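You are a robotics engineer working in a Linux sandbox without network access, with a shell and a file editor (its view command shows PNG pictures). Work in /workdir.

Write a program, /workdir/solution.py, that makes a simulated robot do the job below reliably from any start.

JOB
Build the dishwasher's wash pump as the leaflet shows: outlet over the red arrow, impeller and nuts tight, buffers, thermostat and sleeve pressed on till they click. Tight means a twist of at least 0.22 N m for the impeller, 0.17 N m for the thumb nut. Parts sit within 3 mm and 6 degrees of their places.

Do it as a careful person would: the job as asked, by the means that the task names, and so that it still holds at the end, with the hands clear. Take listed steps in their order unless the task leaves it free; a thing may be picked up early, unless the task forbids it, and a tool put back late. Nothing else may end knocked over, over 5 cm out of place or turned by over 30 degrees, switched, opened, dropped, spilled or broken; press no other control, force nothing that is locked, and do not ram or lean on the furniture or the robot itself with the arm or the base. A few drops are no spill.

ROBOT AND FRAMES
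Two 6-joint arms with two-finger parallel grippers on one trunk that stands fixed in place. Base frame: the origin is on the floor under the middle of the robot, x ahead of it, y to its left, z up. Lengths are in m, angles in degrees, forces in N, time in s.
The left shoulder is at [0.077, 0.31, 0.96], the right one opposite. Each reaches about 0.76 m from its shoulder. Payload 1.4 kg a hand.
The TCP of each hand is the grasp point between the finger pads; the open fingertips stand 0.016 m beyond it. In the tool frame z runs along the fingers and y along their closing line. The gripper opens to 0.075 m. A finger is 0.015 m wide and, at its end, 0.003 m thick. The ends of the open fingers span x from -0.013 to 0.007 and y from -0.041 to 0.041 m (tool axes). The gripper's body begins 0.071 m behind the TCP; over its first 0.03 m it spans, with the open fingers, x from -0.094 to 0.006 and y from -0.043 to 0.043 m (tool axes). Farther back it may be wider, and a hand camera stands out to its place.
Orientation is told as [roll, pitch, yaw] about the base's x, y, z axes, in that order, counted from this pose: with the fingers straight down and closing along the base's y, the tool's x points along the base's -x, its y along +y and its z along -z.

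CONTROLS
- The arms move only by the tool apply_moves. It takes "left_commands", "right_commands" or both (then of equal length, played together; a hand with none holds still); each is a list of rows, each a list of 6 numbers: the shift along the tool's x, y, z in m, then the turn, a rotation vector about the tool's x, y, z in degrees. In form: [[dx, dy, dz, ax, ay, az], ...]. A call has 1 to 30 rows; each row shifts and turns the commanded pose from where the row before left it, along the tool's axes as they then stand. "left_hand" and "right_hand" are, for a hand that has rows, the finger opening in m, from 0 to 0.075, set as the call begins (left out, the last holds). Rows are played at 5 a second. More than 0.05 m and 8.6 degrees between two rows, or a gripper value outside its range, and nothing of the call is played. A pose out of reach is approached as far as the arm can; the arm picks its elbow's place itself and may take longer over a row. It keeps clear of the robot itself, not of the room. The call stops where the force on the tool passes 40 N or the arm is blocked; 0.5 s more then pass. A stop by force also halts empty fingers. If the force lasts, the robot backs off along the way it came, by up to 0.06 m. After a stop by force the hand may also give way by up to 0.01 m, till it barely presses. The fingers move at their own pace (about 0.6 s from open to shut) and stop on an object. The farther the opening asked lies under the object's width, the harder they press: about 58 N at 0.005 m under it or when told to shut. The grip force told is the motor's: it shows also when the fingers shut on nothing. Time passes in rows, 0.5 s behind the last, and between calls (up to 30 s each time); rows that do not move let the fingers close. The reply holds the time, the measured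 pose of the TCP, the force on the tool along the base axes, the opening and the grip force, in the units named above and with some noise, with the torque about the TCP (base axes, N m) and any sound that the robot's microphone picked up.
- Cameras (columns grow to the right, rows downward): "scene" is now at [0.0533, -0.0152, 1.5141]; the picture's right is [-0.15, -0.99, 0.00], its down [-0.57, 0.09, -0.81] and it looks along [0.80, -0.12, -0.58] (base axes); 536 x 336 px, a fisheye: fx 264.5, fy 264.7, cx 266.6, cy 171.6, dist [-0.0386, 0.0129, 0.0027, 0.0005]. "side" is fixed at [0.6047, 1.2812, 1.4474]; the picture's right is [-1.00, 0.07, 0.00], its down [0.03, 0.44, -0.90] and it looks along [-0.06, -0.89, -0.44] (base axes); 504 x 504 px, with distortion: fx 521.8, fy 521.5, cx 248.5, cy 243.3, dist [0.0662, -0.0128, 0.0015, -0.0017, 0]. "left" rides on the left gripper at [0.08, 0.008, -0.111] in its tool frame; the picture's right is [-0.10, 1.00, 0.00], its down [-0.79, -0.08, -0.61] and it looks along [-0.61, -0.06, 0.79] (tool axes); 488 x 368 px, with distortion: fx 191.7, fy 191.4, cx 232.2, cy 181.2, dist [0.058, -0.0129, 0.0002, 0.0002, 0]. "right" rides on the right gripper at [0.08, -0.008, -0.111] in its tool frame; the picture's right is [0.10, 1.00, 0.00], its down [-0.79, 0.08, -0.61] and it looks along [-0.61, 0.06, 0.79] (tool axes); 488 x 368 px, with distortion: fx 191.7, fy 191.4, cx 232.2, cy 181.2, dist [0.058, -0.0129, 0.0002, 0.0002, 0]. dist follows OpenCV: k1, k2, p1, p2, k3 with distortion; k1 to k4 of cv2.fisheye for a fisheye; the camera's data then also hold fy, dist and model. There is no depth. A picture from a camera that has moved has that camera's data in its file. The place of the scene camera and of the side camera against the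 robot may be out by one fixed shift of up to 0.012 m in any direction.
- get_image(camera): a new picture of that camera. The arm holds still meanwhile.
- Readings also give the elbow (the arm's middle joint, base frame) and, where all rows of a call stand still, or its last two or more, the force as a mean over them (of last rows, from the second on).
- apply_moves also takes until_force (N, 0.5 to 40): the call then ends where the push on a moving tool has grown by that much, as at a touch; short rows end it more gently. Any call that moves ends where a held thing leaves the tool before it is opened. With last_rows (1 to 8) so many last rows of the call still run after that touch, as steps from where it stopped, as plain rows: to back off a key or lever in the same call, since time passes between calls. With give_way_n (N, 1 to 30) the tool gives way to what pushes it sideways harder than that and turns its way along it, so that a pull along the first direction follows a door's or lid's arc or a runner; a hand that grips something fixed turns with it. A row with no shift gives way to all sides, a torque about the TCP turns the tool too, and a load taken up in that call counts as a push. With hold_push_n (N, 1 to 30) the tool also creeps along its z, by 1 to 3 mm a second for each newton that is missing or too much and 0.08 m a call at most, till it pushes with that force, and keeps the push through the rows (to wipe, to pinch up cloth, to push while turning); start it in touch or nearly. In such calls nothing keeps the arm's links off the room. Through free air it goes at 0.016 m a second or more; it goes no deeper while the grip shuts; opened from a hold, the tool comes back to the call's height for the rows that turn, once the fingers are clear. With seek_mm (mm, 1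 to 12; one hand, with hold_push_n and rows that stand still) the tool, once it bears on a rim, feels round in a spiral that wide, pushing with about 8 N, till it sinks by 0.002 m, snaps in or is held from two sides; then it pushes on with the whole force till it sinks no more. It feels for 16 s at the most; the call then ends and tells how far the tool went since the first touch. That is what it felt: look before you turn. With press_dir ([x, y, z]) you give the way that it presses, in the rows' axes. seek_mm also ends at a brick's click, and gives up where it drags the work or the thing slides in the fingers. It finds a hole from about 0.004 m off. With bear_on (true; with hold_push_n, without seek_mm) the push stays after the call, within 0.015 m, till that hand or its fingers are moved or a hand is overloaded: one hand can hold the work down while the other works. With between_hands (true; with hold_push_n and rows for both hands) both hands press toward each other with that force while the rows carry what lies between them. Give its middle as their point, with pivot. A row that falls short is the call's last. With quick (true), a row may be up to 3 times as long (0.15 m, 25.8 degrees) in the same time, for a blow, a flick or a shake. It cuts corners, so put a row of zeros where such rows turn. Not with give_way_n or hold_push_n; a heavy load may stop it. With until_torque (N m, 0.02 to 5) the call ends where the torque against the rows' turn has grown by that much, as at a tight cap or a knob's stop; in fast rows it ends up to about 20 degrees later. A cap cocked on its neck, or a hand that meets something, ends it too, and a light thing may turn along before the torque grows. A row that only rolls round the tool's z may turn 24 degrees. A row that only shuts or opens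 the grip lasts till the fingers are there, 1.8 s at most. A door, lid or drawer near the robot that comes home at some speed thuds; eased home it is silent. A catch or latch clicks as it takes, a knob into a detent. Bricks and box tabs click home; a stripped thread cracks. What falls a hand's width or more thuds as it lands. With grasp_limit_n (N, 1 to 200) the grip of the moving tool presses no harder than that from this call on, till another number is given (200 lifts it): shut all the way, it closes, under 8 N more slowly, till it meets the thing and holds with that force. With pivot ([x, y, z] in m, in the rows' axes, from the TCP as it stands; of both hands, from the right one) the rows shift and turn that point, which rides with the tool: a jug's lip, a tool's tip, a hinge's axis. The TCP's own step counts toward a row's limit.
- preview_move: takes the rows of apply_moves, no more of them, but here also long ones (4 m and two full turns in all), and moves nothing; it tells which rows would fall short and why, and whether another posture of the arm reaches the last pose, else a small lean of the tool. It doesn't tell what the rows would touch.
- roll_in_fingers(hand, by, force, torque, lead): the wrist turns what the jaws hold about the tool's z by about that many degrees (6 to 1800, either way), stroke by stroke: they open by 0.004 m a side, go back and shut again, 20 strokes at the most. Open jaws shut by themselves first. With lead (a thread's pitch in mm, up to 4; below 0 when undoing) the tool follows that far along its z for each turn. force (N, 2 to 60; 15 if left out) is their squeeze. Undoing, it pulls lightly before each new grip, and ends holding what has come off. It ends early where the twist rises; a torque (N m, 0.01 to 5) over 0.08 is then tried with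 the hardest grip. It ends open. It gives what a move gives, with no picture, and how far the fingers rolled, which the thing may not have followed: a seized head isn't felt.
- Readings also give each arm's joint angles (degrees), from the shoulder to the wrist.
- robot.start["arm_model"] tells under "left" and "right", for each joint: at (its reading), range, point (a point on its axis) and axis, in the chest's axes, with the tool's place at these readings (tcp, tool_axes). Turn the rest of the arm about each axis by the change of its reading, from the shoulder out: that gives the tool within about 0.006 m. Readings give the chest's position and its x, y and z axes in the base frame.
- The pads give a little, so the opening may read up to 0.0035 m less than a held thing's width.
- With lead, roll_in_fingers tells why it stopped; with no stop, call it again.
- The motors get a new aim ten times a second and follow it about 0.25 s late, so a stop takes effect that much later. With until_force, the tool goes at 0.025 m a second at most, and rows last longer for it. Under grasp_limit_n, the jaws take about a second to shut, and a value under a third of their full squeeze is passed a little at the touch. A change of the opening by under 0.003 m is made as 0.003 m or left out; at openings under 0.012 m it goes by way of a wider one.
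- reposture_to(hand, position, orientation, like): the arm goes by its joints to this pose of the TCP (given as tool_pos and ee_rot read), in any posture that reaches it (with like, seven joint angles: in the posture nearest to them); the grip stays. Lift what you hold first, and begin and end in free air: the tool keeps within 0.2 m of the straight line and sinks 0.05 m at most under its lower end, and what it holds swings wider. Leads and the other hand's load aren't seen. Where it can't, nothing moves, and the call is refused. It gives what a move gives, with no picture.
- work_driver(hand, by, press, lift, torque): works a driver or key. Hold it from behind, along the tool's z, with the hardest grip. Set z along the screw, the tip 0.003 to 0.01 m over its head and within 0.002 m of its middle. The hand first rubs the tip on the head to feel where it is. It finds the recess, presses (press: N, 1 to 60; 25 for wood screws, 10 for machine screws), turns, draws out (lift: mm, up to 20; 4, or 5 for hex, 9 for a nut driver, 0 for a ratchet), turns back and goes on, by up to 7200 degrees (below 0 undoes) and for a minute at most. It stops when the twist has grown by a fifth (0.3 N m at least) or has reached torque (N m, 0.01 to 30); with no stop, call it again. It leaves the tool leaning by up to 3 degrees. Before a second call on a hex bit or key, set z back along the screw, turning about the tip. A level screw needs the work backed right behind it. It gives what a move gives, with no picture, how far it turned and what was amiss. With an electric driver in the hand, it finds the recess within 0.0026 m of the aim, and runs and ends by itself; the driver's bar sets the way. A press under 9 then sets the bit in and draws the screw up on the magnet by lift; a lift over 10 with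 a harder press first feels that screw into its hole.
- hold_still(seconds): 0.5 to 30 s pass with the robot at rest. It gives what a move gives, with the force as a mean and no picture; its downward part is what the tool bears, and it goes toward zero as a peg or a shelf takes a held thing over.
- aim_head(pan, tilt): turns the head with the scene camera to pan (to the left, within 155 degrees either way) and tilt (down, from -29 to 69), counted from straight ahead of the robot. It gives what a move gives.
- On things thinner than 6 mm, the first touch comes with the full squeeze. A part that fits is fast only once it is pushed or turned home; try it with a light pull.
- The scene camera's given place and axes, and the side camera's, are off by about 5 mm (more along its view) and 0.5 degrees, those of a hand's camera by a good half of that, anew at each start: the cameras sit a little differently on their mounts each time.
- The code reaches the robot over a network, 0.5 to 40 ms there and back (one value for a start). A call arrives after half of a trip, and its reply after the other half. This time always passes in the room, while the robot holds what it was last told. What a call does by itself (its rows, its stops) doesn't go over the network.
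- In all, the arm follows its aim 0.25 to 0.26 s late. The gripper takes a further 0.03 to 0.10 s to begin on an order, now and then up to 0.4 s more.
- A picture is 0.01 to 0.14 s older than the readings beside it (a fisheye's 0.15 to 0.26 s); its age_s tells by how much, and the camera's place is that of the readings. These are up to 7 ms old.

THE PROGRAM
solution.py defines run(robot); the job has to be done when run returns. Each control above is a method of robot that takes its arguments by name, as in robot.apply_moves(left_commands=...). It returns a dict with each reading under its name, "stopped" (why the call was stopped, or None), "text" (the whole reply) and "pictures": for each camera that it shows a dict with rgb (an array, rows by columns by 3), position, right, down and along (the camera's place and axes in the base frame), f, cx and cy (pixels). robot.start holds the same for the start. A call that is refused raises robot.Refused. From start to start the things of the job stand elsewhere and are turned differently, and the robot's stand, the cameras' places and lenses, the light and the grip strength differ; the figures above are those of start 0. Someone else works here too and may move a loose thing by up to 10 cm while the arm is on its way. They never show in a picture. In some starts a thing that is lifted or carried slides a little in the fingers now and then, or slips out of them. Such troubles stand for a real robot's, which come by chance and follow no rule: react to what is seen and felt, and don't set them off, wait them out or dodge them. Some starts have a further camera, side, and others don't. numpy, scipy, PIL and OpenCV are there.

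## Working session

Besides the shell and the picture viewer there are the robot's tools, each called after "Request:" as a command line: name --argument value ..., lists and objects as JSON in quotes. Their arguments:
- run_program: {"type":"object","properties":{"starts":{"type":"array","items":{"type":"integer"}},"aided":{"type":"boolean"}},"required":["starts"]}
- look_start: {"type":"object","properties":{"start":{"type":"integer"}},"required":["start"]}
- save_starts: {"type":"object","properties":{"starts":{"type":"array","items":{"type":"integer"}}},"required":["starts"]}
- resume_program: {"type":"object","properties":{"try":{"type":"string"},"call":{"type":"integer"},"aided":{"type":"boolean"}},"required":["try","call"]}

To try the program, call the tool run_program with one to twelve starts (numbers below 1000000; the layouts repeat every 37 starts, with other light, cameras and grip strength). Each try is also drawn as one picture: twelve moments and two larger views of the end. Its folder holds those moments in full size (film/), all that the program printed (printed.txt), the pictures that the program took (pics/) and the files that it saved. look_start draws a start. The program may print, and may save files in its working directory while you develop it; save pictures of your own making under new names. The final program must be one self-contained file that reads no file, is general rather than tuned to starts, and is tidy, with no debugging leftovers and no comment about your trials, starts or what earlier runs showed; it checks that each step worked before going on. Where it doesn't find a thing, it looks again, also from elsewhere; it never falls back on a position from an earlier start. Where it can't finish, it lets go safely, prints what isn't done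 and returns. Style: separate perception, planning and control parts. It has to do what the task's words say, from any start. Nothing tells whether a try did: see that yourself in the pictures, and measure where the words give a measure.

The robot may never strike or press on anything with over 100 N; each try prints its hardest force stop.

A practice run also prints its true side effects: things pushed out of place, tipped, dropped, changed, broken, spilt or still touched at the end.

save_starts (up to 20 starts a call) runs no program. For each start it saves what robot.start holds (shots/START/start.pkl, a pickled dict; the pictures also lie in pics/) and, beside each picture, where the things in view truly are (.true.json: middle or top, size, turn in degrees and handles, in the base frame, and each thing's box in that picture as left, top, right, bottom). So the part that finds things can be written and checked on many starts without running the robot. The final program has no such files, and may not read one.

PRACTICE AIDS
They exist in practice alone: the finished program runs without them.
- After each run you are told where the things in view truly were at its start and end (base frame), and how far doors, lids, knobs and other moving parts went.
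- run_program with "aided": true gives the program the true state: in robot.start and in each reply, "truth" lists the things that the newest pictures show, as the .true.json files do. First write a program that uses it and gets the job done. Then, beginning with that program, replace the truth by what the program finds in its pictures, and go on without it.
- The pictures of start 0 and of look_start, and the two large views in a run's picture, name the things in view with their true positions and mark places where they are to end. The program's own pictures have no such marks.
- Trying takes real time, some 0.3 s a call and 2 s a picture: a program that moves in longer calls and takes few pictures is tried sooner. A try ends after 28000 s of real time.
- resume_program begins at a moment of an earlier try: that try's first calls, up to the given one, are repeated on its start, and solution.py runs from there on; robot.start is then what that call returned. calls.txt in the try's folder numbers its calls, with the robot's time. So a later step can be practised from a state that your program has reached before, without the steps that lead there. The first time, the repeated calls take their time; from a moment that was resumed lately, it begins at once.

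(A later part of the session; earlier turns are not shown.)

```bash
cd /workdir && cat src/i_skills.py
```

```text
# =============================================================================================
# Skills: taking, threading, pressing and screwing
# =============================================================================================

LEADING = {'housing': 41.}  # height on a part of the holes that are threaded, if not at its foot
NIP = 1.2  # how far the fingers close into rubber that has to stay round
THREADED = 3.2  # depth under its gate from which a part counts as threaded
FIRM_PUSH = 34.  # N as read, for what has to click
SNUG = .17  # N m as read, from which a thread no longer runs freely
# How a part is screwed on: the squeeze while it runs and for the last bit, and the torque (as
# read, which is with the arm's friction) that makes it tight with some to spare.
Thread = namedtuple('Thread', 'running_squeeze final_squeeze torque')
THREADS = {'impeller': Thread(16, 40, .39), 'nut': Thread(25, 60, .34)}


class Builder(Mover):
    """What the hands do with the parts."""

    def approach(self, side, thing, grip, opening, leeway=1.):
        """Brings the fingers down to a pose on a thing that rests somewhere.
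        False if the thing turns out to lie elsewhere."""
        world, planned, merit = self.world, self.world.pose(thing), 0

        def miss(height):
            goal = raised(world.pose(thing) @ grip, height)
            return difference(goal @ pose(PINCH), self.tool(side) @ pose(PINCH))

        def correct(height, tries, free):
            for _ in range(tries):
                twist = miss(height)
                if norm(twist[:2]) < leeway and abs(twist[2]) < 1:
                    break
                self.creep(side, transform(self.tool(side), PINCH), twist * (1, 1, 1, free, free, 0), free=free)

        top = transform(planned, thing.shape.cloud)[:, 2].max()
        clear = max(top + 6 - transform(planned @ grip, PINCH)[2], 9)
        for height, move in ((max(HOVER, clear + 9), self.go), (clear, self.slide)):
            move(side, raised(world.pose(thing) @ grip, height), opening=opening)
            merit = max(merit, self.look(side, thing).get(thing, 0))
            moved = difference(world.pose(thing), planned) if thing.parent else np.full(6, np.inf)
            if norm(moved[:3]) > 12 or norm(moved[3:]) > 15 * DEG or thing is world.motor and merit < SEEN:
                return False
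        if merit < GONE:
            return False
        correct(clear - 2, 3, True)
        if leeway < 1:
            self.look(side, thing)
            correct(clear - 4, 3, True)
            correct(max(clear - 8, 0), 1, False)
        if miss(0)[2] < -3:
            self.slide(side, pose(miss(0)[:3]) @ self.tool(side), .5, free=False)
        leeway = 1.5
        correct(0, 3, False)
        note('at grip', thing.name, miss(0)[:3], miss(0)[3:] / DEG)
        if miss(0)[2] < -3:
            raise Trouble('the fingers came down on something')
        return True

    def pick(self, side, thing, grip):
        """Takes hold of a thing that rests somewhere. False if it turns out to lie elsewhere."""
        opening = opening_for(thing.name)
        if not self.approach(side, thing, grip, opening, min(1., (opening - HOLDS[thing.name].width) / 6)):
            return False
        self.take_hold(side, thing, HOLDS[thing.name].squeeze)
        return True

    def take_hold(self, side, thing, squeeze):
        """Shuts the fingers on a thing, which centres it between them."""
        world, hand, hold = self.world, self.world.hands[side], HOLDS[thing.name]
        width = self.rig.grip(side, 0 if squeeze else hold.width - NIP, squeeze)
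        note('gripped', thing.name, width, self.rig.reply[side + '_finger_force'])
        if not max(hold.width - 7, 1) < width < hold.width + 3:
            self.rig.grip(side, opening_for(thing.name))
            raise Trouble('the fingers did not close on the %s' % thing.name)
        hand.width = width
        world.attach(thing, hand)
        world.loosen(thing, np.r_[.4, 2, .2, np.array([2, .5, 2]) * DEG])
        axis = thing.local[:3, 2]
        level = rotation(np.cross(axis, axis * (1, 0, 1)))
        aside = hold.aside * np.sign(thing.local[1, 3])
        goal = pose(thing.local[:3, 3] * (1, 0, 1) + Y * aside, level @ thing.local[:3, :3])
        world.constrain(thing, hand, goal, [1, 3 if abs(axis[2]) > abs(axis[0]) else 5],
                        np.array([.2 + .02 * hold.aside, (.5 + .05 * hold.aside) * DEG]))

    def check_hold(self, side, thing, merit=1.):
        """The fingers shut when a part slips out; a lightly nipped one has to be seen."""
        hand = self.world.hands[side]
        if hand.opening < hand.width - 3 or HOLDS[thing.name].squeeze is None and merit < GONE * .7:
            thing.parent = None
            raise Trouble('the %s slipped out of the fingers' % thing.name)

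    def let_go(self, side, thing, seat):
        """Opens the fingers and leaves a thing where it is on its seat."""
        world = self.world
        self.rig.grip(side, min(world.hands[side].opening + 10, FULL_OPENING))
        world.attach(thing, seat.base)
        if seat.base is world.bench:
            world.loosen(thing, spread(1, 4, 5, 1))
            world.constrain(thing, seat.base, seat.local, [2, 3, 4], spread(0, .2, .3, 0)[2:5])
        else:
            world.loosen(thing, spread(1.5, 1, 3, .5))
            goal = raised(self.as_turned(thing, seat).local, self.height(thing, seat))
            world.constrain(thing, seat.base, goal, [0, 1, 3, 4], spread(.8, 0, 1.5, 0)[[0, 1, 3, 4]])

    def as_turned(self, thing, seat):
        """Of a seat's equivalent turns, the one that a thing has now."""
        spin = bearing((inverse(seat.local) @ self.world.relative(thing, seat.base))[:, 0])
        if thing.shape.folds:
            spin = wrap(spin * thing.shape.folds) / -thing.shape.folds + spin
        return seat._replace(local=seat.local @ turned(Z * spin))

    def offset(self, thing, seat, height=0.):
        """The twist that would bring a thing to this height over its seat, and the point on the
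        thing for which it is told."""
        lead = pose(Z * LEADING.get(thing.name, 0))
        here = self.world.pose(thing) @ lead
        goal = self.world.pose(seat.base) @ self.as_turned(thing, seat).local
        return difference(raised(goal, height) @ lead, here), here[:3, 3]

    def height(self, thing, seat):
        return -self.offset(thing, seat)[0][2]

    def threaded(self, thing, seat):
        """Is a thing on its way down its seat, so that it can't fall off?"""
        twist = self.offset(thing, seat)[0]
        return (norm(twist[:2]) < 5 and norm(twist[3:]) < 15 * DEG
                and -6 < -twist[2] < (seat.clear if seat.drop else seat.gate - THREADED + 1))

    def tool_over(self, thing, seat, height):
        """The pose of the hand that holds a thing at this height over its seat."""
        return raised(self.world.pose(seat.base) @ seat.local, height) @ inverse(thing.local)

    def bring(self, side, thing, seat):
        """Carries a held thing over its seat, with the other hand's camera placed to watch."""
        world, other = self.world, OTHER[side]
        tools = [self.tool_over(thing, seat, height) for height in (seat.gate + 3, 0, seat.clear + HOVER)]
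        tools += [self.tool_over(thing, seat._replace(local=seat.local @ turned(Z * share * seat.twist)), 0)
                  for share in (.5, 1)]
        lookout = self.planner.lookout(other, thing, tools)
        goals = {side: self.tool_over(thing, seat, seat.clear + 20)}
        if lookout is None or rows_between(lookout, self.tool(other)) > .01:
            goals[other] = self.parking(other) if lookout is None else lookout
        self.go_both(goals)
        self.check_hold(side, thing)
        world.loosen(thing, SLIDE)
        seen = [self.look(camera, thing, world.motor) for camera in SIGN if self.planner.in_sight(camera, thing)]
        self.check_hold(side, thing, max((merits.get(thing, 0) for merits in seen), default=1))
        if max((merits.get(world.motor, 0) for merits in seen), default=1) < GONE:
            raise Trouble('the motor is not where it was')
        twist = self.offset(thing, seat, seat.clear + 20)[0]
        note('brought', twist[:3], twist[3:] / DEG, [fmt(m.get(thing, -1)) for m in seen])
        if norm(twist[3:]) > 12 * DEG or norm(twist[:3]) > 15:
            raise Trouble('the %s has shifted in the fingers' % thing.name)

    def steer(self, side, thing, seat, height, free=False):
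        """One small move of a held thing toward a height on its seat's axis; how far it is left
        off that axis."""
        radius = 56. * bool(thing.shape.folds and seat.gate)
        twist, point = self.offset(thing, seat, height)
        twist[2] = min(twist[2], max(twist[2] - 1, 0))
        self.creep(side, point, twist, radius, free)
        self.check_hold(side, thing)
        twist = self.offset(thing, seat)[0]
        note('steer', height, 'h', -twist[2], twist[:2], twist[3:] / DEG, self.rig.force(side))
        return np.hypot(norm(twist[:2]), radius * twist[5])

    def sink(self, side, thing, seat, goal, stride, beyond=4.):
        """Lets a held thing down to a height, in strides so short that the soft arm presses only
        lightly on what stops it. True if it got there."""
        aim = height = self.height(thing, seat)
        while height > goal:
            aim = max(min(aim, height) - stride, goal - beyond, height - max(stride, 5))
            self.steer(side, thing, seat, aim, free=beyond < 2)
            before, height = height, self.height(thing, seat)
            if height > max(before - .5, goal) and before - aim > min(beyond, 4) - .1:
                return False
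        return True

    def align(self, side, thing, seat):
        """Brings a held thing exactly onto its seat's axis, a little over the gate."""
        self.sink(side, thing, seat, seat.gate + 9.5, 14, 1.5)
        for height, leeway in ((seat.gate + 5, .6), (seat.gate + 2.2, .3)):
            self.world.loosen(thing, SLIDE / 4)
            self.watch(thing)
            for _ in range(4):
                if self.steer(side, thing, seat, height, free=True) < leeway:
                    break

    def wiggle(self, side, thing, seat, reach):
        """Rubs a held thing to and fro on what it has caught on, till it sinks. True if it did."""
        start, pull = self.height(thing, seat), 1.2
        lead = transform(thing.local, Z * LEADING.get(thing.name, 0))
        for k in range(12):
            target = polar(reach * (.6 + k / 28), 2.6 * k)
            way = (target + self.offset(thing, seat)[0][:3]) * (1, 1, 0)
            way /= norm(way) + 1e-9
            swing = turned(Z * .4 * DEG * reach * np.sin(1.7 * k) * bool(thing.shape.folds))
            turn = self.as_turned(thing, seat)
            tool = self.tool_over(thing, turn._replace(local=turn.local @ swing), start - 1.5)
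            self.push(side, pose(target) @ tool, way * pull - Z * 2, lead)
            self.check_hold(side, thing)
            twist = self.offset(thing, seat)[0]
            note('wiggle', k, 'h', -twist[2], 'at', -twist[:2], 'for', target[:2], 'pull', pull, self.rig.force(side))
            if -twist[2] < start - 2.2:
                return True
            pull = np.clip(pull + .3 * (target + twist[:3]) @ way, 0, 4)
        return False

    def thread(self, side, thing, seat):
        """Gets a held thing onto or into what begins at its seat's gate."""
        for reach in (1.6, 2.2, 1.6, 3.):
            self.align(side, thing, seat)
            for _ in range(2):
                if self.sink(side, thing, seat, seat.gate - THREADED, 2.5):
                    note('THREADED', thing.name)
                    return
                if not self.wiggle(side, thing, seat, reach):
                    break
            self.rig.ease(side)
            self.lift(side, 10, .5)
            self.world.loosen(thing, SLIDE)
        raise Trouble('the %s does not go on' % thing.name)

    def run_down(self, side, thing, seat, loose):
        """Lets a threaded part down as far as it goes; a `loose` one must get to its seat."""
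        stride = 8 if HOLDS[thing.name].squeeze else 5
        for _ in range(4):
            if (self.sink(side, thing, seat, 1.2, stride) or not loose or self.height(thing, seat) < 3.7
                    or not self.wiggle(side, thing, seat, 1.6)):
                break
        note('down', self.height(thing, seat))

    def press(self, side, point, most):
        """Pushes down at a point of the tool, harder and harder till something clicks or the
        push reaches so many newtons."""
        rig, start, clicks, force, felt = self.rig, self.tool(side), self.rig.clicks, 3., 0.
        while max(force, felt) < most and rig.clicks == clicks:
            depth = max(start[2, 3] - self.tool(side)[2, 3], 0)
            if depth > 14 + force / 2:
                break
            self.push(side, raised(start, -depth - 1.5), -Z * force, point)
            felt = norm(rig.force(side))
            note('press', force, rig.force(side), difference(self.tool(side), start)[:3], difference(self.tool(side), start)[3:] / DEG)
            force += np.clip((most + 2 - felt) / 3, 1, 3.5)
        rig.ease(side)
        note('eased', rig.force(side))

    def poke(self, thing, spots, opening, most):
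        """Presses on a part with the fingertips."""
        plan = self.planner.touch(thing, spots, opening)
        if plan is None:
            raise Trouble('the fingers find no way to the %s' % thing.name)
        note('poke', thing.name, plan.side, 'lean', tilt_of(-plan.grip) / DEG)
        if self.approach(plan.side, thing, raised(plan.grip, 2.5), opening, .7):
            self.press(plan.side, TOE, most)
            self.world.loosen(thing, spread(.3, 3, 2, 0))
        return plan.side

    def turn(self, side, tools, force):
        """Follows the poses of a turn while pushing down; the torque that is left at its end."""
        arm = self.rig.arms[side]
        path = [self.world.joints_for(side, tool)[0] for tool in tools]
        aims = arm.aims_along(path)[0]
        pushing = [aim + arm.lead_for(q, -Z * force, PINCH) for q, aim in zip(path, aims)]
        self.rig.play({side: pushing + aims[-1:]})
        return self.rig.twist(side)

    def screw(self, side, thing, seat):
        """Screws a held part on, stroke by stroke, and tightens it. The hand ends up holding it."""
        world, rig, thread = self.world, self.rig, THREADS[thing.name]
        seat, grip = self.as_turned(thing, seat), inverse(thing.local)

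        def tool_at(angle, height):
            return raised(world.pose(seat.base) @ seat.local @ turned(Z * angle), height) @ grip

        def arc(start, end, height):
            return [tool_at(start + share * (end - start), height) for share in stations(abs(end - start) / ROW_TURN)]

        def regrip(squeeze):
            self.let_go(side, thing, seat)
            self.look(side, thing)
            rig.glide({side: [world.joints_for(side, tool)[0] for tool in arc(angle, high, self.height(thing, seat))]})
            self.take_hold(side, thing, squeeze)

        low, high = self.planner.twist_range(side, thing, tool_at)
        note('range', low / DEG, high / DEG)
        if high - low < 35 * DEG:
            raise Trouble('the hand has no room to turn the %s' % thing.name)
        if min(self.planner.arms_gap(side, world.joints_for(side, tool)[0])
               for tool in arc(low, high, 0)) < self.planner.arm_gap:
            self.park(OTHER[side])
        rig.grip(side, 0, thread.running_squeeze)
        angle, total, torque, first = 0., 0., 0., self.height(thing, seat)
        while torque < SNUG:
            if total > 3600 * DEG or total > 900 * DEG and self.height(thing, seat) > max(first - .8, 3):
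                raise Trouble('the thread of the %s does not take' % thing.name)
            if angle < low + 5 * DEG:
                regrip(thread.running_squeeze)
                angle = high
            step = (angle - low) / np.ceil((angle - low) / (60 * DEG))
            torque = self.turn(side, arc(angle, angle - step, self.height(thing, seat) - 1), 2.5)
            angle, total = angle - step, total + step
            note('turn', total / DEG, 'h', self.height(thing, seat), 'tq', rig.reply[side + '_torque'], 'lag', difference(tool_at(angle, 0), self.tool(side))[5] / DEG, 'w', world.hands[side].opening)
        if angle < low + 25 * DEG:
            rig.ease(side)
            regrip(thread.final_squeeze)
            angle = high
        rig.grip(side, 0, thread.final_squeeze)
        while torque < thread.torque:
            if angle < low:
                raise Trouble('the %s does not get tight' % thing.name)
            angle -= 2 * DEG
            torque = self.turn(side, [tool_at(angle, self.height(thing, seat))] * 2, 0)
            note('tighten', angle / DEG, 'h', self.height(thing, seat), 'tq', rig.reply[side + '_torque'], 'lag', difference(tool_at(angle, 0), self.tool(side))[5] / DEG, 'w', world.hands[side].opening, rig.reply[side + '_finger_force'])
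        rig.ease(side)

    def drag(self, side, place):
        """Slides the held motor over the mat to a place, pulling as hard as that takes, and
        upward as well to ease its friction."""
        start = self.tool(side)
        way = (place - self.world.place(self.world.motor)) * (1, 1, 0)
        along, pull, done = way / norm(way), 9., 0.
        for _ in range(40):
            if done > norm(way) - 4 or pull > 19:
                break
            ahead = min(done + 10, norm(way))
            self.push(side, pose(along * ahead) @ start, (along + .7 * Z) * pull, PINCH)
            done = (self.tool(side) - start)[:3, 3] @ along
            pull += np.clip(.2 * (ahead - done), -2, 1.5)
        note('dragged', done, norm(way), pull)
        self.push(side, pose(along * done) @ start, 0 * X, PINCH)

    def put_down(self, side, thing, seat):
        """Sets a held thing down on the bench."""
        self.go(side, self.tool_over(thing, seat, 18))
        self.check_hold(side, thing)
        self.look(side, thing)
        self.sink(side, thing, seat, -1, 6, 3)
        self.rig.ease(side)
        self.let_go(side, thing, seat)
        self.lift(side, hover_for(thing.name))
        self.look(side, thing)
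```

```bash
cd /workdir && cat src/j_job.py src/dev.py x7.py mk.sh
```

```text
# =============================================================================================
# The job
# =============================================================================================

# A step of the leaflet: the part, what it sits on and where, the heights over that place at
# which it is threaded and at which it is clear of everything, and how it is made fast.
Step = namedtuple('Step', 'part base place gate clear fixing', defaults=(0., None))
STEPS = [Step('buffer', 'motor', (*pin, BASE_TOP), 12.3, fixing='click') for pin in PINS] + [
    Step('capacitor', 'motor', (*CUP, BASE_TOP), 20.8),
    Step('slinger', 'motor', (0, 0, 52), 50.7),
    Step('seal plate', 'motor', (0, 0, 62), 66.1),
    Step('seal seat', 'motor', (0, 0, 66.5), 36.2),
    Step('spring seal', 'motor', (0, 0, 78.5), 24.2),
    Step('impeller', 'motor', (0, 0, 92.5), 10.2, fixing='thread'),
    Step('gasket', 'seal plate', (0, 0, 4.5), 9., 44., 'stretch'),
    Step('heater tube', 'seal plate', (0, 0, 4.5), 9.5, 44.),
    Step('guide ring', 'heater tube', (0, 0, 22.5), 21.),
    Step('housing', 'motor', (0, 0, 70.5), 17.6, 58.),
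] + [Step('nut', 'motor', (*stud, 118), 10.1, fixing='thread') for stud in STUDS] + [
    Step('thermostat', 'housing', (*SOCKET, 52), 9.1, fixing='click'),
    Step('sleeve', 'housing', (0, 0, 47), 27., fixing='click'),
    Step('clamp ring', 'sleeve', (0, 0, 3.5), 36.1),
]
# Where the fingertips press on a part that has to go further down: height on it, and opening.
POKES = {'buffer': (19.6, 0), 'thermostat': (27, 0), 'sleeve': (3.5, 40), 'slinger': (3, 17), 'gasket': (4, 0)}
ATTEMPTS = 9
WORK_PLACE = (390., 0, TABLE_HEIGHT)  # where both arms reach the motor well
MAT = np.array([(-115., -40, 0), (0, 40, 0)])  # the motor's places on its mat, in the bench's frame


class Job(Builder):
    """The steps of the leaflet, each checked, and tried again where it has not worked."""

    def __init__(self, robot):
        super().__init__(robot)
        self.fitted, self.tight = [], set()

    def loose(self, name):
        return [part for part in self.world.found() if part.name == name and part not in self.fitted]

    def set_up(self):
        """Finds everything, and draws the motor nearer if the arms would hardly reach it."""
        world = self.world
        self.find_bench()
        self.survey(lambda: all(part.parent is not None for part in world.parts))
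        place = np.clip(transform(inverse(world.pose(world.bench)), WORK_PLACE), *MAT)
        for _ in range(4):
            seat = Seat(world.bench, pose(place, world.motor.local[:3, :3]))
            if norm(difference(seat.local, world.motor.local)[:2]) < 25:
                break
            try:
                plan = self.planner.transfer(world.motor, world.pose(world.motor), seat)
                if plan is None:
                    break
                if self.pick(plan.side, world.motor, plan.grip):
                    self.drag(plan.side, transform(world.pose(world.bench), place))
                    self.leave_motor(plan.side, seat)
                else:
                    self.find_motor()
            except Trouble as trouble:
                note('TROUBLE', trouble)
                for side in SIGN:
                    self.leave_motor(side, seat)
                self.find_motor()

    def leave_motor(self, side, seat):
        motor = self.world.motor
        if self.held(side) is motor:
            self.let_go(side, motor, seat)
            self.world.constrain(motor, seat.base, seat.local, [2, 3, 4], spread(0, .05, .02, 0)[2:5])
            self.world.loosen(motor, spread(2, 0, 0, 3))
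        self.rise(side)
        self.look(side, motor)

    def rise(self, side):
        """Takes a hand up off whatever it is near."""
        if Obstacles(self.world).gap(self.tool(side), *self.planner.body(side)) < 20:
            self.lift(side, 60)

    def seat_for(self, step):
        base = next(thing for thing in [self.world.motor] + self.fitted if thing.name == step.base)
        return Seat(base, pose(step.place), step.gate, max(step.gate, step.clear),
                    -90 * DEG * (step.fixing == 'thread'), (step.gate + 2) * (step.fixing == 'stretch'))

    def choose(self, name, seat):
        """A loose part of this kind and the plan for it; by way of a free place, if need be."""
        world, planner = self.world, self.planner
        things = sorted(self.loose(name), key=lambda thing: (round(tilt_of(thing.local) / .3), norm(world.place(thing)[:2])))
        for plan_for in (lambda thing: planner.transfer(thing, world.pose(thing), seat),
                         lambda thing: planner.detour(thing, seat)):
            for thing in things:
                plan = plan_for(thing)
                if plan:
                    return thing, plan
        raise Trouble('no hand can bring the %s to its place' % name if things else 'the %s is not to be found' % name)

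    def fetch(self, name, seat):
        """Takes up a part; returns the hand, the part and the turn of the seat that suits the grip."""
        world = self.world
        for _ in range(5):
            self.survey(lambda: self.loose(name))
            thing, plan = self.choose(name, seat)
            side, height = plan.side, 35 if thing.parent is world.bench else seat.clear + 15
            note('plan', name, side, plan.score, plan.seat.base.name, 'lean', tilt_of(-plan.grip) / DEG)
            if not self.pick(side, thing, plan.grip):
                self.rise(side)
                self.look(side, thing, seek=True)
                continue
            self.lift(side, height)
            self.check_hold(side, thing)
            world.loosen(thing, SLIDE)
            self.check_hold(side, thing, self.look(side, thing).get(thing, 1))
            note('in hand', difference(thing.local, inverse(plan.grip))[:3], difference(thing.local, inverse(plan.grip))[3:] / DEG)
            chosen = plan.seat
            if rows_between(thing.local, inverse(plan.grip)) > .4 and chosen.base is not world.bench:
                chosen = self.planner.placing(side, name, inverse(thing.local), seat, Obstacles(world))[1]
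            if chosen is None:
                raise Trouble('the %s sits badly in the fingers' % name)
            if chosen.base is not world.bench:
                return side, thing, chosen
            self.put_down(side, thing, chosen)
        raise Trouble('the %s could not be taken up' % name)

    def put_away(self, side, thing):
        """Sets a held part down at a free place, standing if the hand can do that."""
        world, planner = self.world, self.planner
        ways = resting_ways(thing.name)
        across = abs(thing.local[2, 2]) < .6
        for spot in itertools.islice(planner.free_places(thing, (350, 260 * SIGN[side], 0)), 12):
            for rest in ways[0] if across else ways[-1][:1]:
                local = inverse(world.pose(world.bench)) @ pose(spot) @ rest
                if across:
                    local = local @ turned(Z * (bearing(-local[2]) - bearing(thing.local[2])))
                seat = planner.placing(side, thing.name, inverse(thing.local), Seat(world.bench, local), Obstacles(world))[1]
                if seat:
                    return self.put_down(side, thing, seat)
        raise Trouble('there is no place to set the %s down' % thing.name)

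    def recover(self, trouble, seat):
        """Empties the hands and takes them up, so that the step can be tried again."""
        world = self.world
        self.planner.arm_gap += 10 * isinstance(trouble, Crowded)
        for side in SIGN:
            thing, hand = self.held(side), world.hands[side]
            if thing and hand.opening < hand.width - 3:
                thing.parent = None
            elif thing and self.threaded(thing, seat):
                self.rig.ease(side)
                self.let_go(side, thing, seat)
            elif thing:
                self.rise(side)
                self.put_away(side, thing)
            self.rise(side)
        self.find_motor()

    def spots_on(self, thing):
        """Points to press on, with headings for the hand. A ring is pressed where it is highest."""
        height, aside = POKES[thing.name][0], HOLDS[thing.name].aside
        if not aside:
            return [(Z * height, heading, 0) for heading in HEADINGS]
        there, points = self.world.pose(thing), ring(aside + .7, height, 24)
        return [(point, bearing(there[:3, :3] @ (point * (1, 1, 0))) + way * 90 * DEG, 2 * there[2, :3] @ point)
                for point in points for way in (1, -1)]

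    def drive_home(self, side, thing, seat, fixing, attempt):
        """Takes a held part the rest of its way, makes it fast, and lets go of it."""
        foot = thing.local[:3, 3]
        if fixing == 'stretch':
            self.align(side, thing, seat)
        else:
            if not self.threaded(thing, seat):
                self.thread(side, thing, seat)
            self.run_down(side, thing, seat, loose=fixing is None)
        if fixing == 'thread':
            self.screw(side, thing, seat)
            self.tight.add(thing)
        elif fixing == 'click' and tilt_of(-self.tool(side)) < 50 * DEG:
            self.press(side, foot, FIRM_PUSH)
        elif fixing != 'stretch':
            self.press(side, foot, min(3.5 + 6 * attempt, 16))
        self.let_go(side, thing, seat)
        self.world.loosen(thing, spread(0, 1 + .5 * max(self.height(thing, seat), 0), 0, 0))

    def sits_well(self, side, thing, seat):
        """Takes the hand away and looks whether a part is on its seat."""
        merit = 0
        for height in (25, max(35, thing.shape.height - 10)):
            self.lift(side, height)
            merit = max(merit, self.watch(thing))
        for camera in (side, OTHER[side]):
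            if merit < GONE:
                merit = self.inspect(camera, thing, 200.)
        if merit < GONE:
            thing.parent = None
            return False
        twist = self.offset(thing, seat)[0]
        note('RESULT', thing.name, 'merit', merit, -twist[:3], twist[3:] / DEG, 'z', self.world.relative(thing, self.world.motor)[2, 3])
        return norm(twist[:3]) < 2.4 and norm(twist[3:]) < min(4.5 * DEG, 2.5 / thing.shape.radius)

    def attempt(self, step, seat, count):
        """Does what is still missing of a step; returns the hand that worked and the part."""
        world = self.world
        thing = next((part for part in self.loose(step.part) if self.threaded(part, seat)), None)
        if thing is None:
            side, thing, seat = self.fetch(step.part, seat)
            self.bring(side, thing, seat)
            self.drive_home(side, thing, seat, step.fixing, 0)
        elif step.part in POKES:
            most = FIRM_PUSH if step.fixing == 'click' else min(6 + 4 * count, 22)
            side = self.poke(thing, self.spots_on(thing), POKES[step.part][1], most)
        else:
            plan = self.planner.transfer(thing, world.pose(thing), seat)
            if plan is None or not self.pick(plan.side, thing, plan.grip):
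                raise Trouble('the %s cannot be taken hold of again' % step.part)
            side = plan.side
            self.drive_home(side, thing, seat, step.fixing, count)
        return side, thing

    def carry_out(self, step):
        world, seat, clicks = self.world, self.seat_for(step), self.rig.clicks
        self.planner.arm_gap, trouble = ARM_GAP, None
        for count in range(ATTEMPTS):
            try:
                if trouble:
                    self.recover(trouble, seat)
                trouble = None
                side, thing = self.attempt(step, seat, count)
                fast = {'click': self.rig.clicks > clicks, 'thread': thing in self.tight}.get(step.fixing, True)
                if self.sits_well(side, thing, seat) and fast:
                    self.fitted.append(thing)
                    world.loosen(world.motor, spread(.2, 0, 0, .1))
                    return
            except Trouble as new_trouble:
                note('TROUBLE', new_trouble)
                trouble = new_trouble
        raise Trouble(str(trouble or 'the %s does not get home' % step.part))

    def withdraw(self, seat):
        """Lets go of what is held, as safely as can be, and parks both hands."""
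        try:
            self.recover(None, seat)
        except Trouble as trouble:
            print('While withdrawing:', trouble)


import pickle,time,os,traceback
np.set_printoptions(precision=2,suppress=True,linewidth=220)
DEV={'robot':None,'notes':None}
class Rec:
    def __init__(s,robot):
        s.robot=robot;s.start=robot.start;s.Refused=robot.Refused;s.f=open('log.pkl','wb');s.n=0;s.t=time.time();s.clock=robot.start.get('clock',0)
        pickle.dump(('start',{},robot.start),s.f);DEV.update(robot=s,notes=open('notes.txt','w'),looks=open('looks.pkl','wb'))
    def __getattr__(s,name):
        def call(**kw):
            r=getattr(s.robot,name)(**kw);s.n+=1;pickle.dump((name,kw,r),s.f);s.f.flush();s.clock=r.get('clock',s.clock)
            for k,v in r.items():
                if 'sound' in k or 'heard' in k or 'micro' in k or 'leaves' in k or 'slip' in k: note('SOUND',k,v)
            return r
        return call
def fmt(x):
    if isinstance(x,(float,np.floating)): return f'{x:.2f}'
    if isinstance(x,dict): return '{'+' '.join(f'{getattr(k,"name",k)}:{fmt(v)}' for k,v in x.items())+'}'
    return str(x)
def note(*a):
    if DEV['notes']: DEV['notes'].write(f"{DEV['robot'].n:4d} {DEV['robot'].clock:6.1f} "+' '.join(map(fmt,a))+'\n');DEV['notes'].flush()
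def all_nodes(w): return [w.bench,*w.hands.values(),*w.cameras.values(),*w.things,w.floor]
def dump_world(w,kind=np.float64):
    N=all_nodes(w);ix=lambda n:None if n is None else N.index(n)
    return dict(state=w.state.copy(),cov=w.covariance.astype(kind),nodes=[(ix(n.parent),n.local,n.misses) if isinstance(n,Node) else (n.q,n.sense,n.opening) for n in N[:-1]])
def load_world(w,d):
    N=all_nodes(w);w.state=d['state'].copy();w.covariance=d['cov'].astype(float);w.known={}
    for n,x in zip(N,d['nodes']):
        if isinstance(n,Node): n.parent,n.local,n.misses=None if x[0] is None else N[x[0]],x[1],x[2]
        else: n.q,n.sense,n.opening=x
_update=Finder.update
def _logged(self,wanted=()):
    if not DEV['notes']: return _update(self,wanted)
    w=self.world;a=dump_world(w,np.float32);m=_update(self,wanted);b=dump_world(w);b['cov']=None
    pickle.dump((DEV['robot'].n,self.view.camera.name,[w.things.index(t) for t in wanted],a,b),DEV['looks']);DEV['looks'].flush()
    note('look',self.view.camera.name,{t:m.get(t,-1.) for t in wanted});return m
Finder.update=_logged
import json
def run(robot):
    robot=Rec(robot);job=Job(robot);w=job.world;s=int(os.getcwd().split('start')[-1])
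    todo=json.load(open('/workdir/todo.json')).get(str(s),list(range(18)));step=STEPS[0]
    try:
        job.set_up();note('motor now',w.place(w.motor))
        for k in todo:
            step=STEPS[k];note('STEP',k,step.part,time.time()-robot.t,time.process_time())
            try: job.carry_out(step)
            except Trouble as e:
                note('FAILED',k,e);job.withdraw(job.seat_for(step))
                if step.part in ('seal plate','housing','heater tube','sleeve'): break
        job.go_both({side:job.parking(side) for side in SIGN})
    except Exception: note(traceback.format_exc())
    note('END',time.time()-robot.t,time.process_time())
#!/bin/bash
# usage: mk.sh script.py
cd /workdir; cat src/[a-y]_*.py src/dev.py "$@" > solution.py; python -m py_compile solution.py
```

```bash
cd /workdir && cat src/f_plan.py
```

```text
# =============================================================================================
# Planning: grips, viewpoints and routes that the arms can reach without touching anything
# =============================================================================================

PINCH = np.array([2., 0, 16.5])  # the point between the fingertips that is set on a part's axis
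TOE = np.array([5.5, 0, 16.5])  # the fingertips' lowest corner when the hand leans forward
# How a part is held: its width, the fingertips' height on it, the squeeze (N; none for rubber
# that has to stay round), the room that each finger leaves on the way down, and how far to the
# side of the part's axis the fingers close.
Hold = namedtuple('Hold', 'width tip squeeze room aside', defaults=(6., 0.))
HOLDS = {
    'motor': Hold(7.7, 62, 50), 'buffer': Hold(22, 7, 40), 'capacitor': Hold(28, 34, 30),
    'slinger': Hold(15, 3.3, None, 3.5), 'seal plate': Hold(29.6, 5.3, 45),
    'seal seat': Hold(20.6, 7, 35), 'spring seal': Hold(23, 4, 40), 'impeller': Hold(52, 4, 25),
    'gasket': Hold(4.5, -.8, 10, aside=43), 'heater tube': Hold(72, 17, 30),
    'guide ring': Hold(72, 5, 20), 'housing': Hold(29, 55, 50), 'nut': Hold(24, 5, 25),
    'sleeve': Hold(37.8, 4.5, None, 4.5), 'thermostat': Hold(14, 19, 40),
    'clamp ring': Hold(44, 2.5, 8),
}
LEANS = np.array([15, 8, 22, 29, 36, 42]) * DEG
HEADINGS = np.arange(0, 360, 15) * DEG
LEAST_GAP, LEAST_MARGIN, TRAVEL_GAP, ARM_GAP = 2., 4., 14., 15.
HOVER = 45.  # height from which a hand comes straight down on its work
ROW_SHIFT, ROW_TURN = 46., 8.2 * DEG
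NO_POINTS = np.empty((0, 3))
TRUNK = np.array([(-10, 0, z, 125) for z in range(700, 1200, 60)], float)

# Where a part is to go: its pose on a base; the heights over that pose at which it is threaded
# onto or into something, and at which it is clear of everything; how far the hand must be free
# to turn it; and the height at which it is let go because the fingers find no room below.
Seat = namedtuple('Seat', 'base local gate clear twist drop', defaults=(0., 0., 0., 0.))
Plan = namedtuple('Plan', 'score side grip seat')


def opening_for(name, room=6.):
    hold = HOLDS[name]
    return min(hold.width + 2 * min(room, hold.room), FULL_OPENING)


def hover_for(name):
    return max(HOVER, SHAPES[name].height + 15 - HOLDS[name].tip)


def grip_on(name, heading, lean, aside=0.):
    """A tool pose in the frame of an upright part."""
    tips = pose(Z * (HOLDS[name].tip + 4.5 * abs(np.sin(lean))), hand_axes(heading, lean))
    return tips @ pose(Y * aside - PINCH)


def grips_on(name, there):
    """Tool poses in the frame of a part that rests at this pose. Grips under one key differ
    only by a turn that leaves the part looking the same."""
    hold, folds = HOLDS[name], SHAPES[name].folds
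    if tilt_of(there) > 60 * DEG:
        middle = pose(transform(there, Z * hold.tip) - 5.2 * Z)
        for way, lean in itertools.product((1, -1), range(-30, 45, 10)):
            tips = middle @ pose(axes=hand_axes(bearing(way * there[:3, 2]), lean * DEG))
            yield (way, lean), inverse(there) @ raised(tips, 5 * abs(np.sin(lean * DEG))) @ pose(-PINCH)
        return
    for heading, lean, aside in itertools.product(HEADINGS, LEANS, {hold.aside, -hold.aside}):
        kind = round(heading / DEG) % (360 // folds) if folds else 0
        yield (kind, lean, aside), grip_on(name, heading, lean, aside)


def stations(length):
    """Shares of a way that is `length` rows long, with short steps at both ends."""
    result, left = [], length
    for stride in itertools.chain((.12, .45), itertools.repeat(.9)):
        if result and left < .03:
            break
        result.insert(0, left)
        left -= stride
    return np.array([result[0] / 3] * bool(result[0] > .45) + result) / length


def rows_between(a, b):
    gap = difference(b, a)
    return max(norm(gap[:3]) / ROW_SHIFT, norm(gap[3:]) / ROW_TURN, 1e-6)


def arm_balls(side, q, opening):
    """Balls (x, y, z, radius) that enclose an arm."""
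    tool, places, _ = chain(side, q)
    links = np.r_[np.linspace(places[1], places[2], 5), np.linspace(places[2], places[3], 7),
                  places[4:5]]
    hand = np.array([(-44, 0, -120, 42), (88, 0, -117, 30), (40, 0, -120, 24)] + [
        (x, way * y, z, r) for way in (1, -1) for x, y, z, r in (
            (-18, 30, -68, 34), (-68, 30, -64, 36), (-18, opening / 2 + 4, -28, 26),
            (-3, opening / 2, 4, 14))])
    radii = np.repeat([44., 52., 44.], [5, 7, 1])
    return np.r_[np.c_[links, radii], np.c_[transform(tool, hand[:, :3]), hand[:, 3]]]


def gap_between(balls, others):
    return np.min(norm(balls[:, None, :3] - others[:, :3]) - balls[:, 3:] - others[:, 3])


class Obstacles:
    """The things on the bench as a cloud of points, with the table and the leaflet."""

    def __init__(self, world, ignore=(), floor=0.):
        self.world, self.floor = world, floor  # floor: a layer over the table that is kept out of
        self.points = np.concatenate([NO_POINTS] + [
            transform(world.pose(thing), thing.shape.cloud) for thing in world.found()
            if thing not in ignore and not isinstance(thing.parent, Hand)])

    def gap(self, tool, pieces, load=NO_POINTS, fingertips=0.):
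        """The least distance to anything from hulls and a load's points that ride with the tool.
        The fingertips may come nearer to the table by the given length."""
        world, load = self.world, transform(tool, load)
        corners = np.concatenate([transform(tool @ inverse(shift), hull.corners)
                                  for hull, shift in pieces] + [load])
        above = corners[:, 2] - world.support_height(corners) - self.floor
        above[norm(transform(inverse(tool), corners)[:, ::2] - PINCH[::2]) < 12] += fingertips
        x, y, z = transform(inverse(world.pose(world.bench)), corners).T
        leaflet = np.max([LEAFLET_FOOT + .15 * z - x, abs(y) - LEAFLET_SIDE, z - LEAFLET_TOP], axis=0)
        near = self.points[np.all((self.points > corners.min(axis=0) - 30)
                                  & (self.points < corners.max(axis=0) + 30), axis=1)]
        gap = min(above.min(), leaflet.min(), 30, cloud_gap(near, tool, pieces))
        if len(load) and len(near):
            gap = min(gap, cKDTree(near).query(load, distance_upper_bound=30)[0].min() - 2)
        return gap


def cloud_gap(points, tool, pieces):
    local = transform(inverse(tool), points)
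    return min(hull.distance(transform(shift, local)).min(initial=99) for hull, shift in pieces)


class Planner:
    """Chooses how to do each move; it moves nothing."""

    def __init__(self, world):
        self.world, self.arm_gap = world, ARM_GAP

    def body(self, side):
        """The hulls of a hand as it is now, and the points of what it holds."""
        hand = self.world.hands[side]
        load = [transform(thing.local, thing.shape.cloud[::3])
                for thing in self.world.things if thing.parent is hand]
        return gripper_pieces(hand.opening), np.concatenate([NO_POINTS] + load)

    def margin(self, side, tools):
        """How far the poses lie within the arm's reach and clear of the trunk."""
        least = np.inf
        for tool in tools:
            q, margin = self.world.joints_for(side, tool)
            least = min(least, margin)
            if least < LEAST_MARGIN:
                break
            least = min(least, gap_between(arm_balls(side, q, 50)[8:], TRUNK) + 8)
        return least

    def tool_score(self, side, tool, opening, obstacles, rise):
        """How good a pose is to work in and to rise from; None if it can't be taken."""
        margin = self.margin(side, [tool, raised(tool, rise)])
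        if margin < LEAST_MARGIN:
            return None
        pieces = gripper_pieces(opening)
        room = min(obstacles.gap(raised(tool, 2.5), pieces, fingertips=8),
                   obstacles.gap(raised(tool, 20), pieces))
        if room < LEAST_GAP:
            return None
        return 3 * np.log(min(room, 10)) + 1.5 * np.log(min(margin, 25))

    def strain(self, side, tool):
        """How far the wrist is from its middle posture and from the lean at which it is stiffest."""
        return .8 * abs(self.world.joints_for(side, tool)[0][4:]).sum() + 5 * abs(tilt_of(-tool) - LEANS[0])

    def picking(self, side, name, grip, there, obstacles):
        """How good a grip is for taking up a part that rests at this pose; None if it won't do."""
        tool, pieces = there @ grip, gripper_pieces(opening_for(name))
        score = self.tool_score(side, tool, opening_for(name), obstacles, hover_for(name))
        points = transform(there, SHAPES[name].cloud)
        if score is None or min(cloud_gap(points, raised(tool, z), pieces)
                                for z in (0, 8, 16)) < (2 if name == 'motor' else -1.5):
            return None
        return score - self.strain(side, tool)

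    def placing(self, side, name, grip, seat, obstacles):
        """The best of a seat's equivalent turns for a part held with this grip, and its score."""
        folds, best = SHAPES[name].folds, (None, None)
        if tilt_of(seat.local) > .1 or name == 'motor':
            turns = [0]
        elif folds and seat.base is not self.world.bench:
            turns = np.arange(folds) * 2 * np.pi / folds
        else:
            turns = HEADINGS
        above, rise = self.world.pose(seat.base), seat.clear + 20 - seat.drop
        for turn in turns:
            local = seat.local @ turned(Z * turn)
            scores = []
            for twist in np.linspace(0, seat.twist, 1 + int(abs(seat.twist) / .5)):
                tool = raised(above @ local @ turned(Z * twist), seat.drop) @ grip
                scores.append(self.tool_score(side, tool, opening_for(name, 4), obstacles, rise))
                if scores[-1] is None:
                    break
            if scores[-1] is not None:
                score = min(scores) - self.strain(side, above @ local @ grip)
                if best[0] is None or score > best[0]:
                    best = score, seat._replace(local=local)
        return best

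    def transfer(self, thing, there, seat):
        """The best way for one hand to bring a part from this pose to a seat, or None."""
        obstacles, plans = Obstacles(self.world, self.world.family(thing)), []
        for side in SIGN:
            picks = {}
            for key, grip in grips_on(thing.name, there):
                score = self.picking(side, thing.name, grip, there, obstacles)
                if score is not None and (key not in picks or score > picks[key][0]):
                    picks[key] = score, grip
            for score, grip in picks.values():
                there_score, chosen = self.placing(side, thing.name, grip, seat, obstacles)
                if chosen:
                    plans.append(Plan(score + there_score, side, grip, chosen))
        return max(plans, key=lambda plan: plan.score, default=None)

    def touch(self, thing, spots, opening):
        """The best way to set the fingertips on a thing, or None. Each spot is a point in the
        thing's frame, a heading of the hand in the room and a bonus."""
        there, plans = self.world.pose(thing), []
        obstacles = Obstacles(self.world, [thing] + [thing.parent] * (thing.parent is not self.world.motor))
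        for side, (spot, heading, bonus), lean in itertools.product(SIGN, spots, LEANS):
            tool = pose(transform(there, spot), hand_axes(heading, lean)) @ pose(-TOE)
            score = self.tool_score(side, tool, opening, obstacles, HOVER)
            if score is not None:
                plans.append(Plan(score + bonus - 2 * self.strain(side, tool), side, inverse(there) @ tool, None))
        return max(plans, key=lambda plan: plan.score, default=None)

    def twist_range(self, side, thing, tool_at):
        """The angles between which a hand can turn a part on its seat, with a half turn at most."""
        obstacles, ends = Obstacles(self.world, [thing]), [0., 0.]
        for _, (k, step) in itertools.product(range(17), enumerate((-10 * DEG, 10 * DEG))):
            if ends[1] - ends[0] < 175 * DEG and self.tool_score(
                    side, tool_at(ends[k] + step, 0), opening_for(thing.name, 5), obstacles, 8) is not None:
                ends[k] += step
        return ends

    def free_places(self, thing, towards):
        """Clear, level places on the bench for a part, those nearest to a point first."""
        world = self.world
        grid = np.stack(np.meshgrid(np.arange(TABLE_FRONT, LEAFLET_FOOT, 10.),
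                                    np.arange(-450, 451, 10.), 0), -1).reshape(-1, 3)
        grid = grid[grid[:, 0] > TABLE_FRONT + thing.shape.radius + 12]
        spots, radius = transform(world.pose(world.bench), grid), thing.shape.radius
        spots[:, 2] = world.support_height(spots)
        others = Obstacles(world, [thing] + world.trays).points[:, :2]
        room = cKDTree(others).query(spots[:, :2])[0] - radius
        off_motor = np.max(abs(transform(inverse(world.pose(world.motor)), spots)[:, :2]) - BASE_HALF, axis=1)
        free = (room > 12) & (off_motor > radius + 12) & (abs(world.tray_margin(spots)) > radius + 14)
        spots, cost = spots[free], (norm((spots - towards)[:, :2]) - 3 * np.minimum(room, 40))[free]
        while len(spots):
            best = spots[cost.argmin()]
            yield best
            apart = norm(spots - best) > 45
            spots, cost = spots[apart], cost[apart]

    def detour(self, thing, seat):
        """A move to a free place from which the part can go on to its seat, or None."""
        world, there = self.world, self.world.pose(thing)
        ways = resting_ways(thing.name)
        rests = ways[0][::3] if tilt_of(there) > 60 * DEG else ways[-1][:1]
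        for towards in ((330, 0, 0), (380, 260, 0), (380, -260, 0)):
            for spot in itertools.islice(self.free_places(thing, towards), 4):
                for rest in rests:
                    local = inverse(world.pose(world.bench)) @ pose(spot) @ rest
                    if tilt_of(there) > 60 * DEG:
                        spin = np.arctan2(there[2, 1], there[2, 0]) - np.arctan2(local[2, 1], local[2, 0])
                        local = local @ turned(-Z * spin)
                    plan = self.transfer(thing, there, Seat(world.bench, local))
                    if plan and self.transfer(thing, world.pose(world.bench) @ plan.seat.local, seat):
                        return plan
        return None

    def straight(self, side, start, goal, pace=1.):
        """Joint path along a straight line between two true tool poses."""
        solved = [self.world.joints_for(side, between(start, goal, share))
                  for share in stations(rows_between(start, goal) / pace)]
        if min(margin for _, margin in solved) < -6:
            raise Crowded('a pose is out of reach')
        return [q for q, _ in solved]

    def swing(self, side, start, goal):
        """Joint path on which all joints turn in step."""
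        tools = [forward(side, q) for q in np.linspace(start, goal, 7)]
        length = 6 * max(rows_between(a, b) for a, b in zip(tools, tools[1:]))
        return [start + share * (goal - start) for share in stations(length)]

    def arms_gap(self, side, q):
        other = self.world.hands[OTHER[side]]
        return gap_between(arm_balls(side, q, self.world.hands[side].opening),
                           arm_balls(other.side, other.q, other.opening))

    def keep_apart(self, paths):
        """Do the arms stay clear of each other when they follow their paths together?"""
        if len(paths) < 2:
            return True
        balls = [[arm_balls(side, q, FULL_OPENING) for q in path] for side, path in paths.items()]
        return all(gap_between(*(own[min(k, len(own) - 1)] for own in balls)) > self.arm_gap
                   for k in range(max(map(len, balls))))

    def above(self, side, tool, level):
        """The pose at a higher level over a tool pose, drawn in or out as the arm's reach asks."""
        inward = polar(1, bearing(shoulder(side) - tool[:3, 3]))
        lifted = raised(tool, max(level - tool[2, 3], 0))
        for shift in (0, 10, -10, 20, -20, 35, -35, 50, -50) if level > tool[2, 3] + HOVER else (0,):
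            if self.world.joints_for(side, pose(inward * shift) @ lifted)[1] > -4 * (not shift):
                return pose(inward * shift) @ lifted
        return None

    def route(self, side, goal):
        """Joint path up, across and down to a tool pose, as low as is safe; None if none is."""
        world, hand = self.world, self.world.hands[side]
        unseen = max((part.shape.height for part in world.parts if part.parent is None), default=0)
        start, body, obstacles = world.pose(hand), self.body(side), Obstacles(world, floor=unseen)
        apart = min(self.arm_gap, self.arms_gap(side, hand.q) - 1)
        roomiest, ends = (LEAST_GAP + 2, None), [start, goal]
        for level in min(start[2, 3], goal[2, 3]) + np.r_[0:301:25]:
            higher = [self.above(side, end, level) for end in (start, goal)]
            ends = [old if new is None else new for old, new in zip(ends, higher)]
            first, last = (world.joints_for(side, end)[0] for end in ends)
            across, room = np.linspace(first, last, int(2 * rows_between(*ends)) + 2), np.inf
            for q in across[np.argsort(np.arange(len(across)) * .618 % 1)][::-1]:
                room = min(room, obstacles.gap(world.tool_at(side, q), *body))
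                if room <= roomiest[0]:
                    break
            else:
                up = self.straight(side, start, ends[0]) if ends[0][2, 3] > start[2, 3] else []
                down = self.straight(side, ends[1], goal) if ends[1][2, 3] > goal[2, 3] else []
                path = up + self.swing(side, first, last) + down
                if all(self.arms_gap(side, q) > apart for q in path):
                    roomiest = room, path
                    if room > TRAVEL_GAP:
                        break
        return roomiest[1]

    def aimed(self, side, target, distance, heading, lean, ahead=14 * DEG, aside=0., roll=0.):
        """The tool pose in which the hand's camera has the target at the given angles from z."""
        axes = hand_axes(heading, lean) @ rotation(Z * roll)
        sight = axes @ rotation(X * aside) @ rotation(-Y * ahead) @ Z
        return pose(target - distance * sight - axes @ self.world.cameras[side].local[:3, 3], axes)

    def viewpoint(self, side, target, distance, turn=0.):
        """A pose from which a hand's camera looks at the target as steeply as it can."""
        obstacles, body = Obstacles(self.world), self.body(side)
        heading = .6 * bearing(target - shoulder(side)) + turn
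        for farther, lean in itertools.product((0, 50, 100), np.arange(0, 65, 5) * DEG):
            tool = self.aimed(side, target, distance + farther, heading, lean)
            if self.margin(side, [tool]) > 8 and obstacles.gap(tool, *body) > 25:
                return tool
        return None

    def lookout(self, side, thing, tools):
        """A pose from which one hand watches what the other holds; `tools` are the poses that
        the other hand takes in its work, the most delicate one first."""
        world, worker = self.world, self.world.hands[OTHER[side]]
        joints = [world.joints_for(worker.side, tool)[0] for tool in tools]
        balls = np.concatenate([arm_balls(worker.side, q, worker.opening + 10) for q in joints])
        there = tools[0] @ inverse(world.pose(worker)) @ world.pose(thing)
        target = there[:3, 3]
        own_sight = target - transform(tools[0], world.cameras[worker.side].local[:3, 3])
        radial, now = bearing(target - shoulder(side)), world.pose(world.hands[side])
        choices = [(now, 1.15)] + [
            (self.aimed(side, target, distance, radial + turn * DEG, lean * DEG, 8 * DEG,
                        aside * DEG, roll * DEG), 1.)
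            for distance, turn, lean, (aside, roll) in itertools.product(
                (175, 210, 250, 310), range(-75, 76, 25), (25, 42, 58),
                ((0, 0), (30, 0), (-30, 0), (0, 60), (0, -60)))]
        ranked = []
        for tool, bonus in choices:
            q, margin = world.joints_for(side, tool)
            if margin > 6 and gap_between(arm_balls(side, q, FULL_OPENING), np.r_[balls, TRUNK[:1]]) > self.arm_gap + 8:
                sight = target - transform(tool, world.cameras[side].local[:3, 3])
                crossing = norm(np.cross(sight, own_sight)) / norm(sight) / norm(own_sight)
                ranked.append((bonus * crossing * 200 / norm(sight), tool))
        obstacles, pieces, best = Obstacles(world), gripper_pieces(FULL_OPENING), (.15, None)
        for score, tool in sorted(ranked, key=lambda r: -r[0]):
            if score > best[0] and self.margin(side, [tool]) > 6 and obstacles.gap(tool, pieces) > 20:
                camera = tool @ world.cameras[side].local
                shown = self.share_shown(thing.shape, there, camera, [
                    (tools[0], gripper_pieces(worker.opening)), (tool, gripper_pieces(FULL_OPENING, False))])
                best = max(best, (score * shown, tool), key=lambda r: r[0])
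        return best[1]

    def in_sight(self, side, thing):
        """Would a hand's camera show a thing well from where it is?"""
        world = self.world
        camera = world.pose(world.cameras[side])
        grippers = [(world.pose(hand), gripper_pieces(hand.opening, hand.side != side))
                    for hand in world.hands.values()]
        return (norm(world.place(thing) - camera[:3, 3]) < 370
                and self.share_shown(thing.shape, world.pose(thing), camera, grippers) > .15)

    @staticmethod
    def share_shown(shape, there, camera, grippers):
        """How much of a part's edges a camera would see past the grippers."""
        eye = transform(inverse(there), camera[:3, 3])
        points = shape.edges(eye, .02)[0]
        points = transform(there, points[~shape.hides(points, eye)])
        seen = transform(inverse(camera), points)
        shown = np.all(abs(seen[:, :2]) < seen[:, 2:] * (1.05, .82), axis=1)
        for tool, pieces in grippers:
            for hull, shift in pieces:
                local = shift @ inverse(tool)
                shown &= ~hull.hides(transform(local, points), transform(local, camera[:3, 3]), .8)
        return shown.mean()
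```

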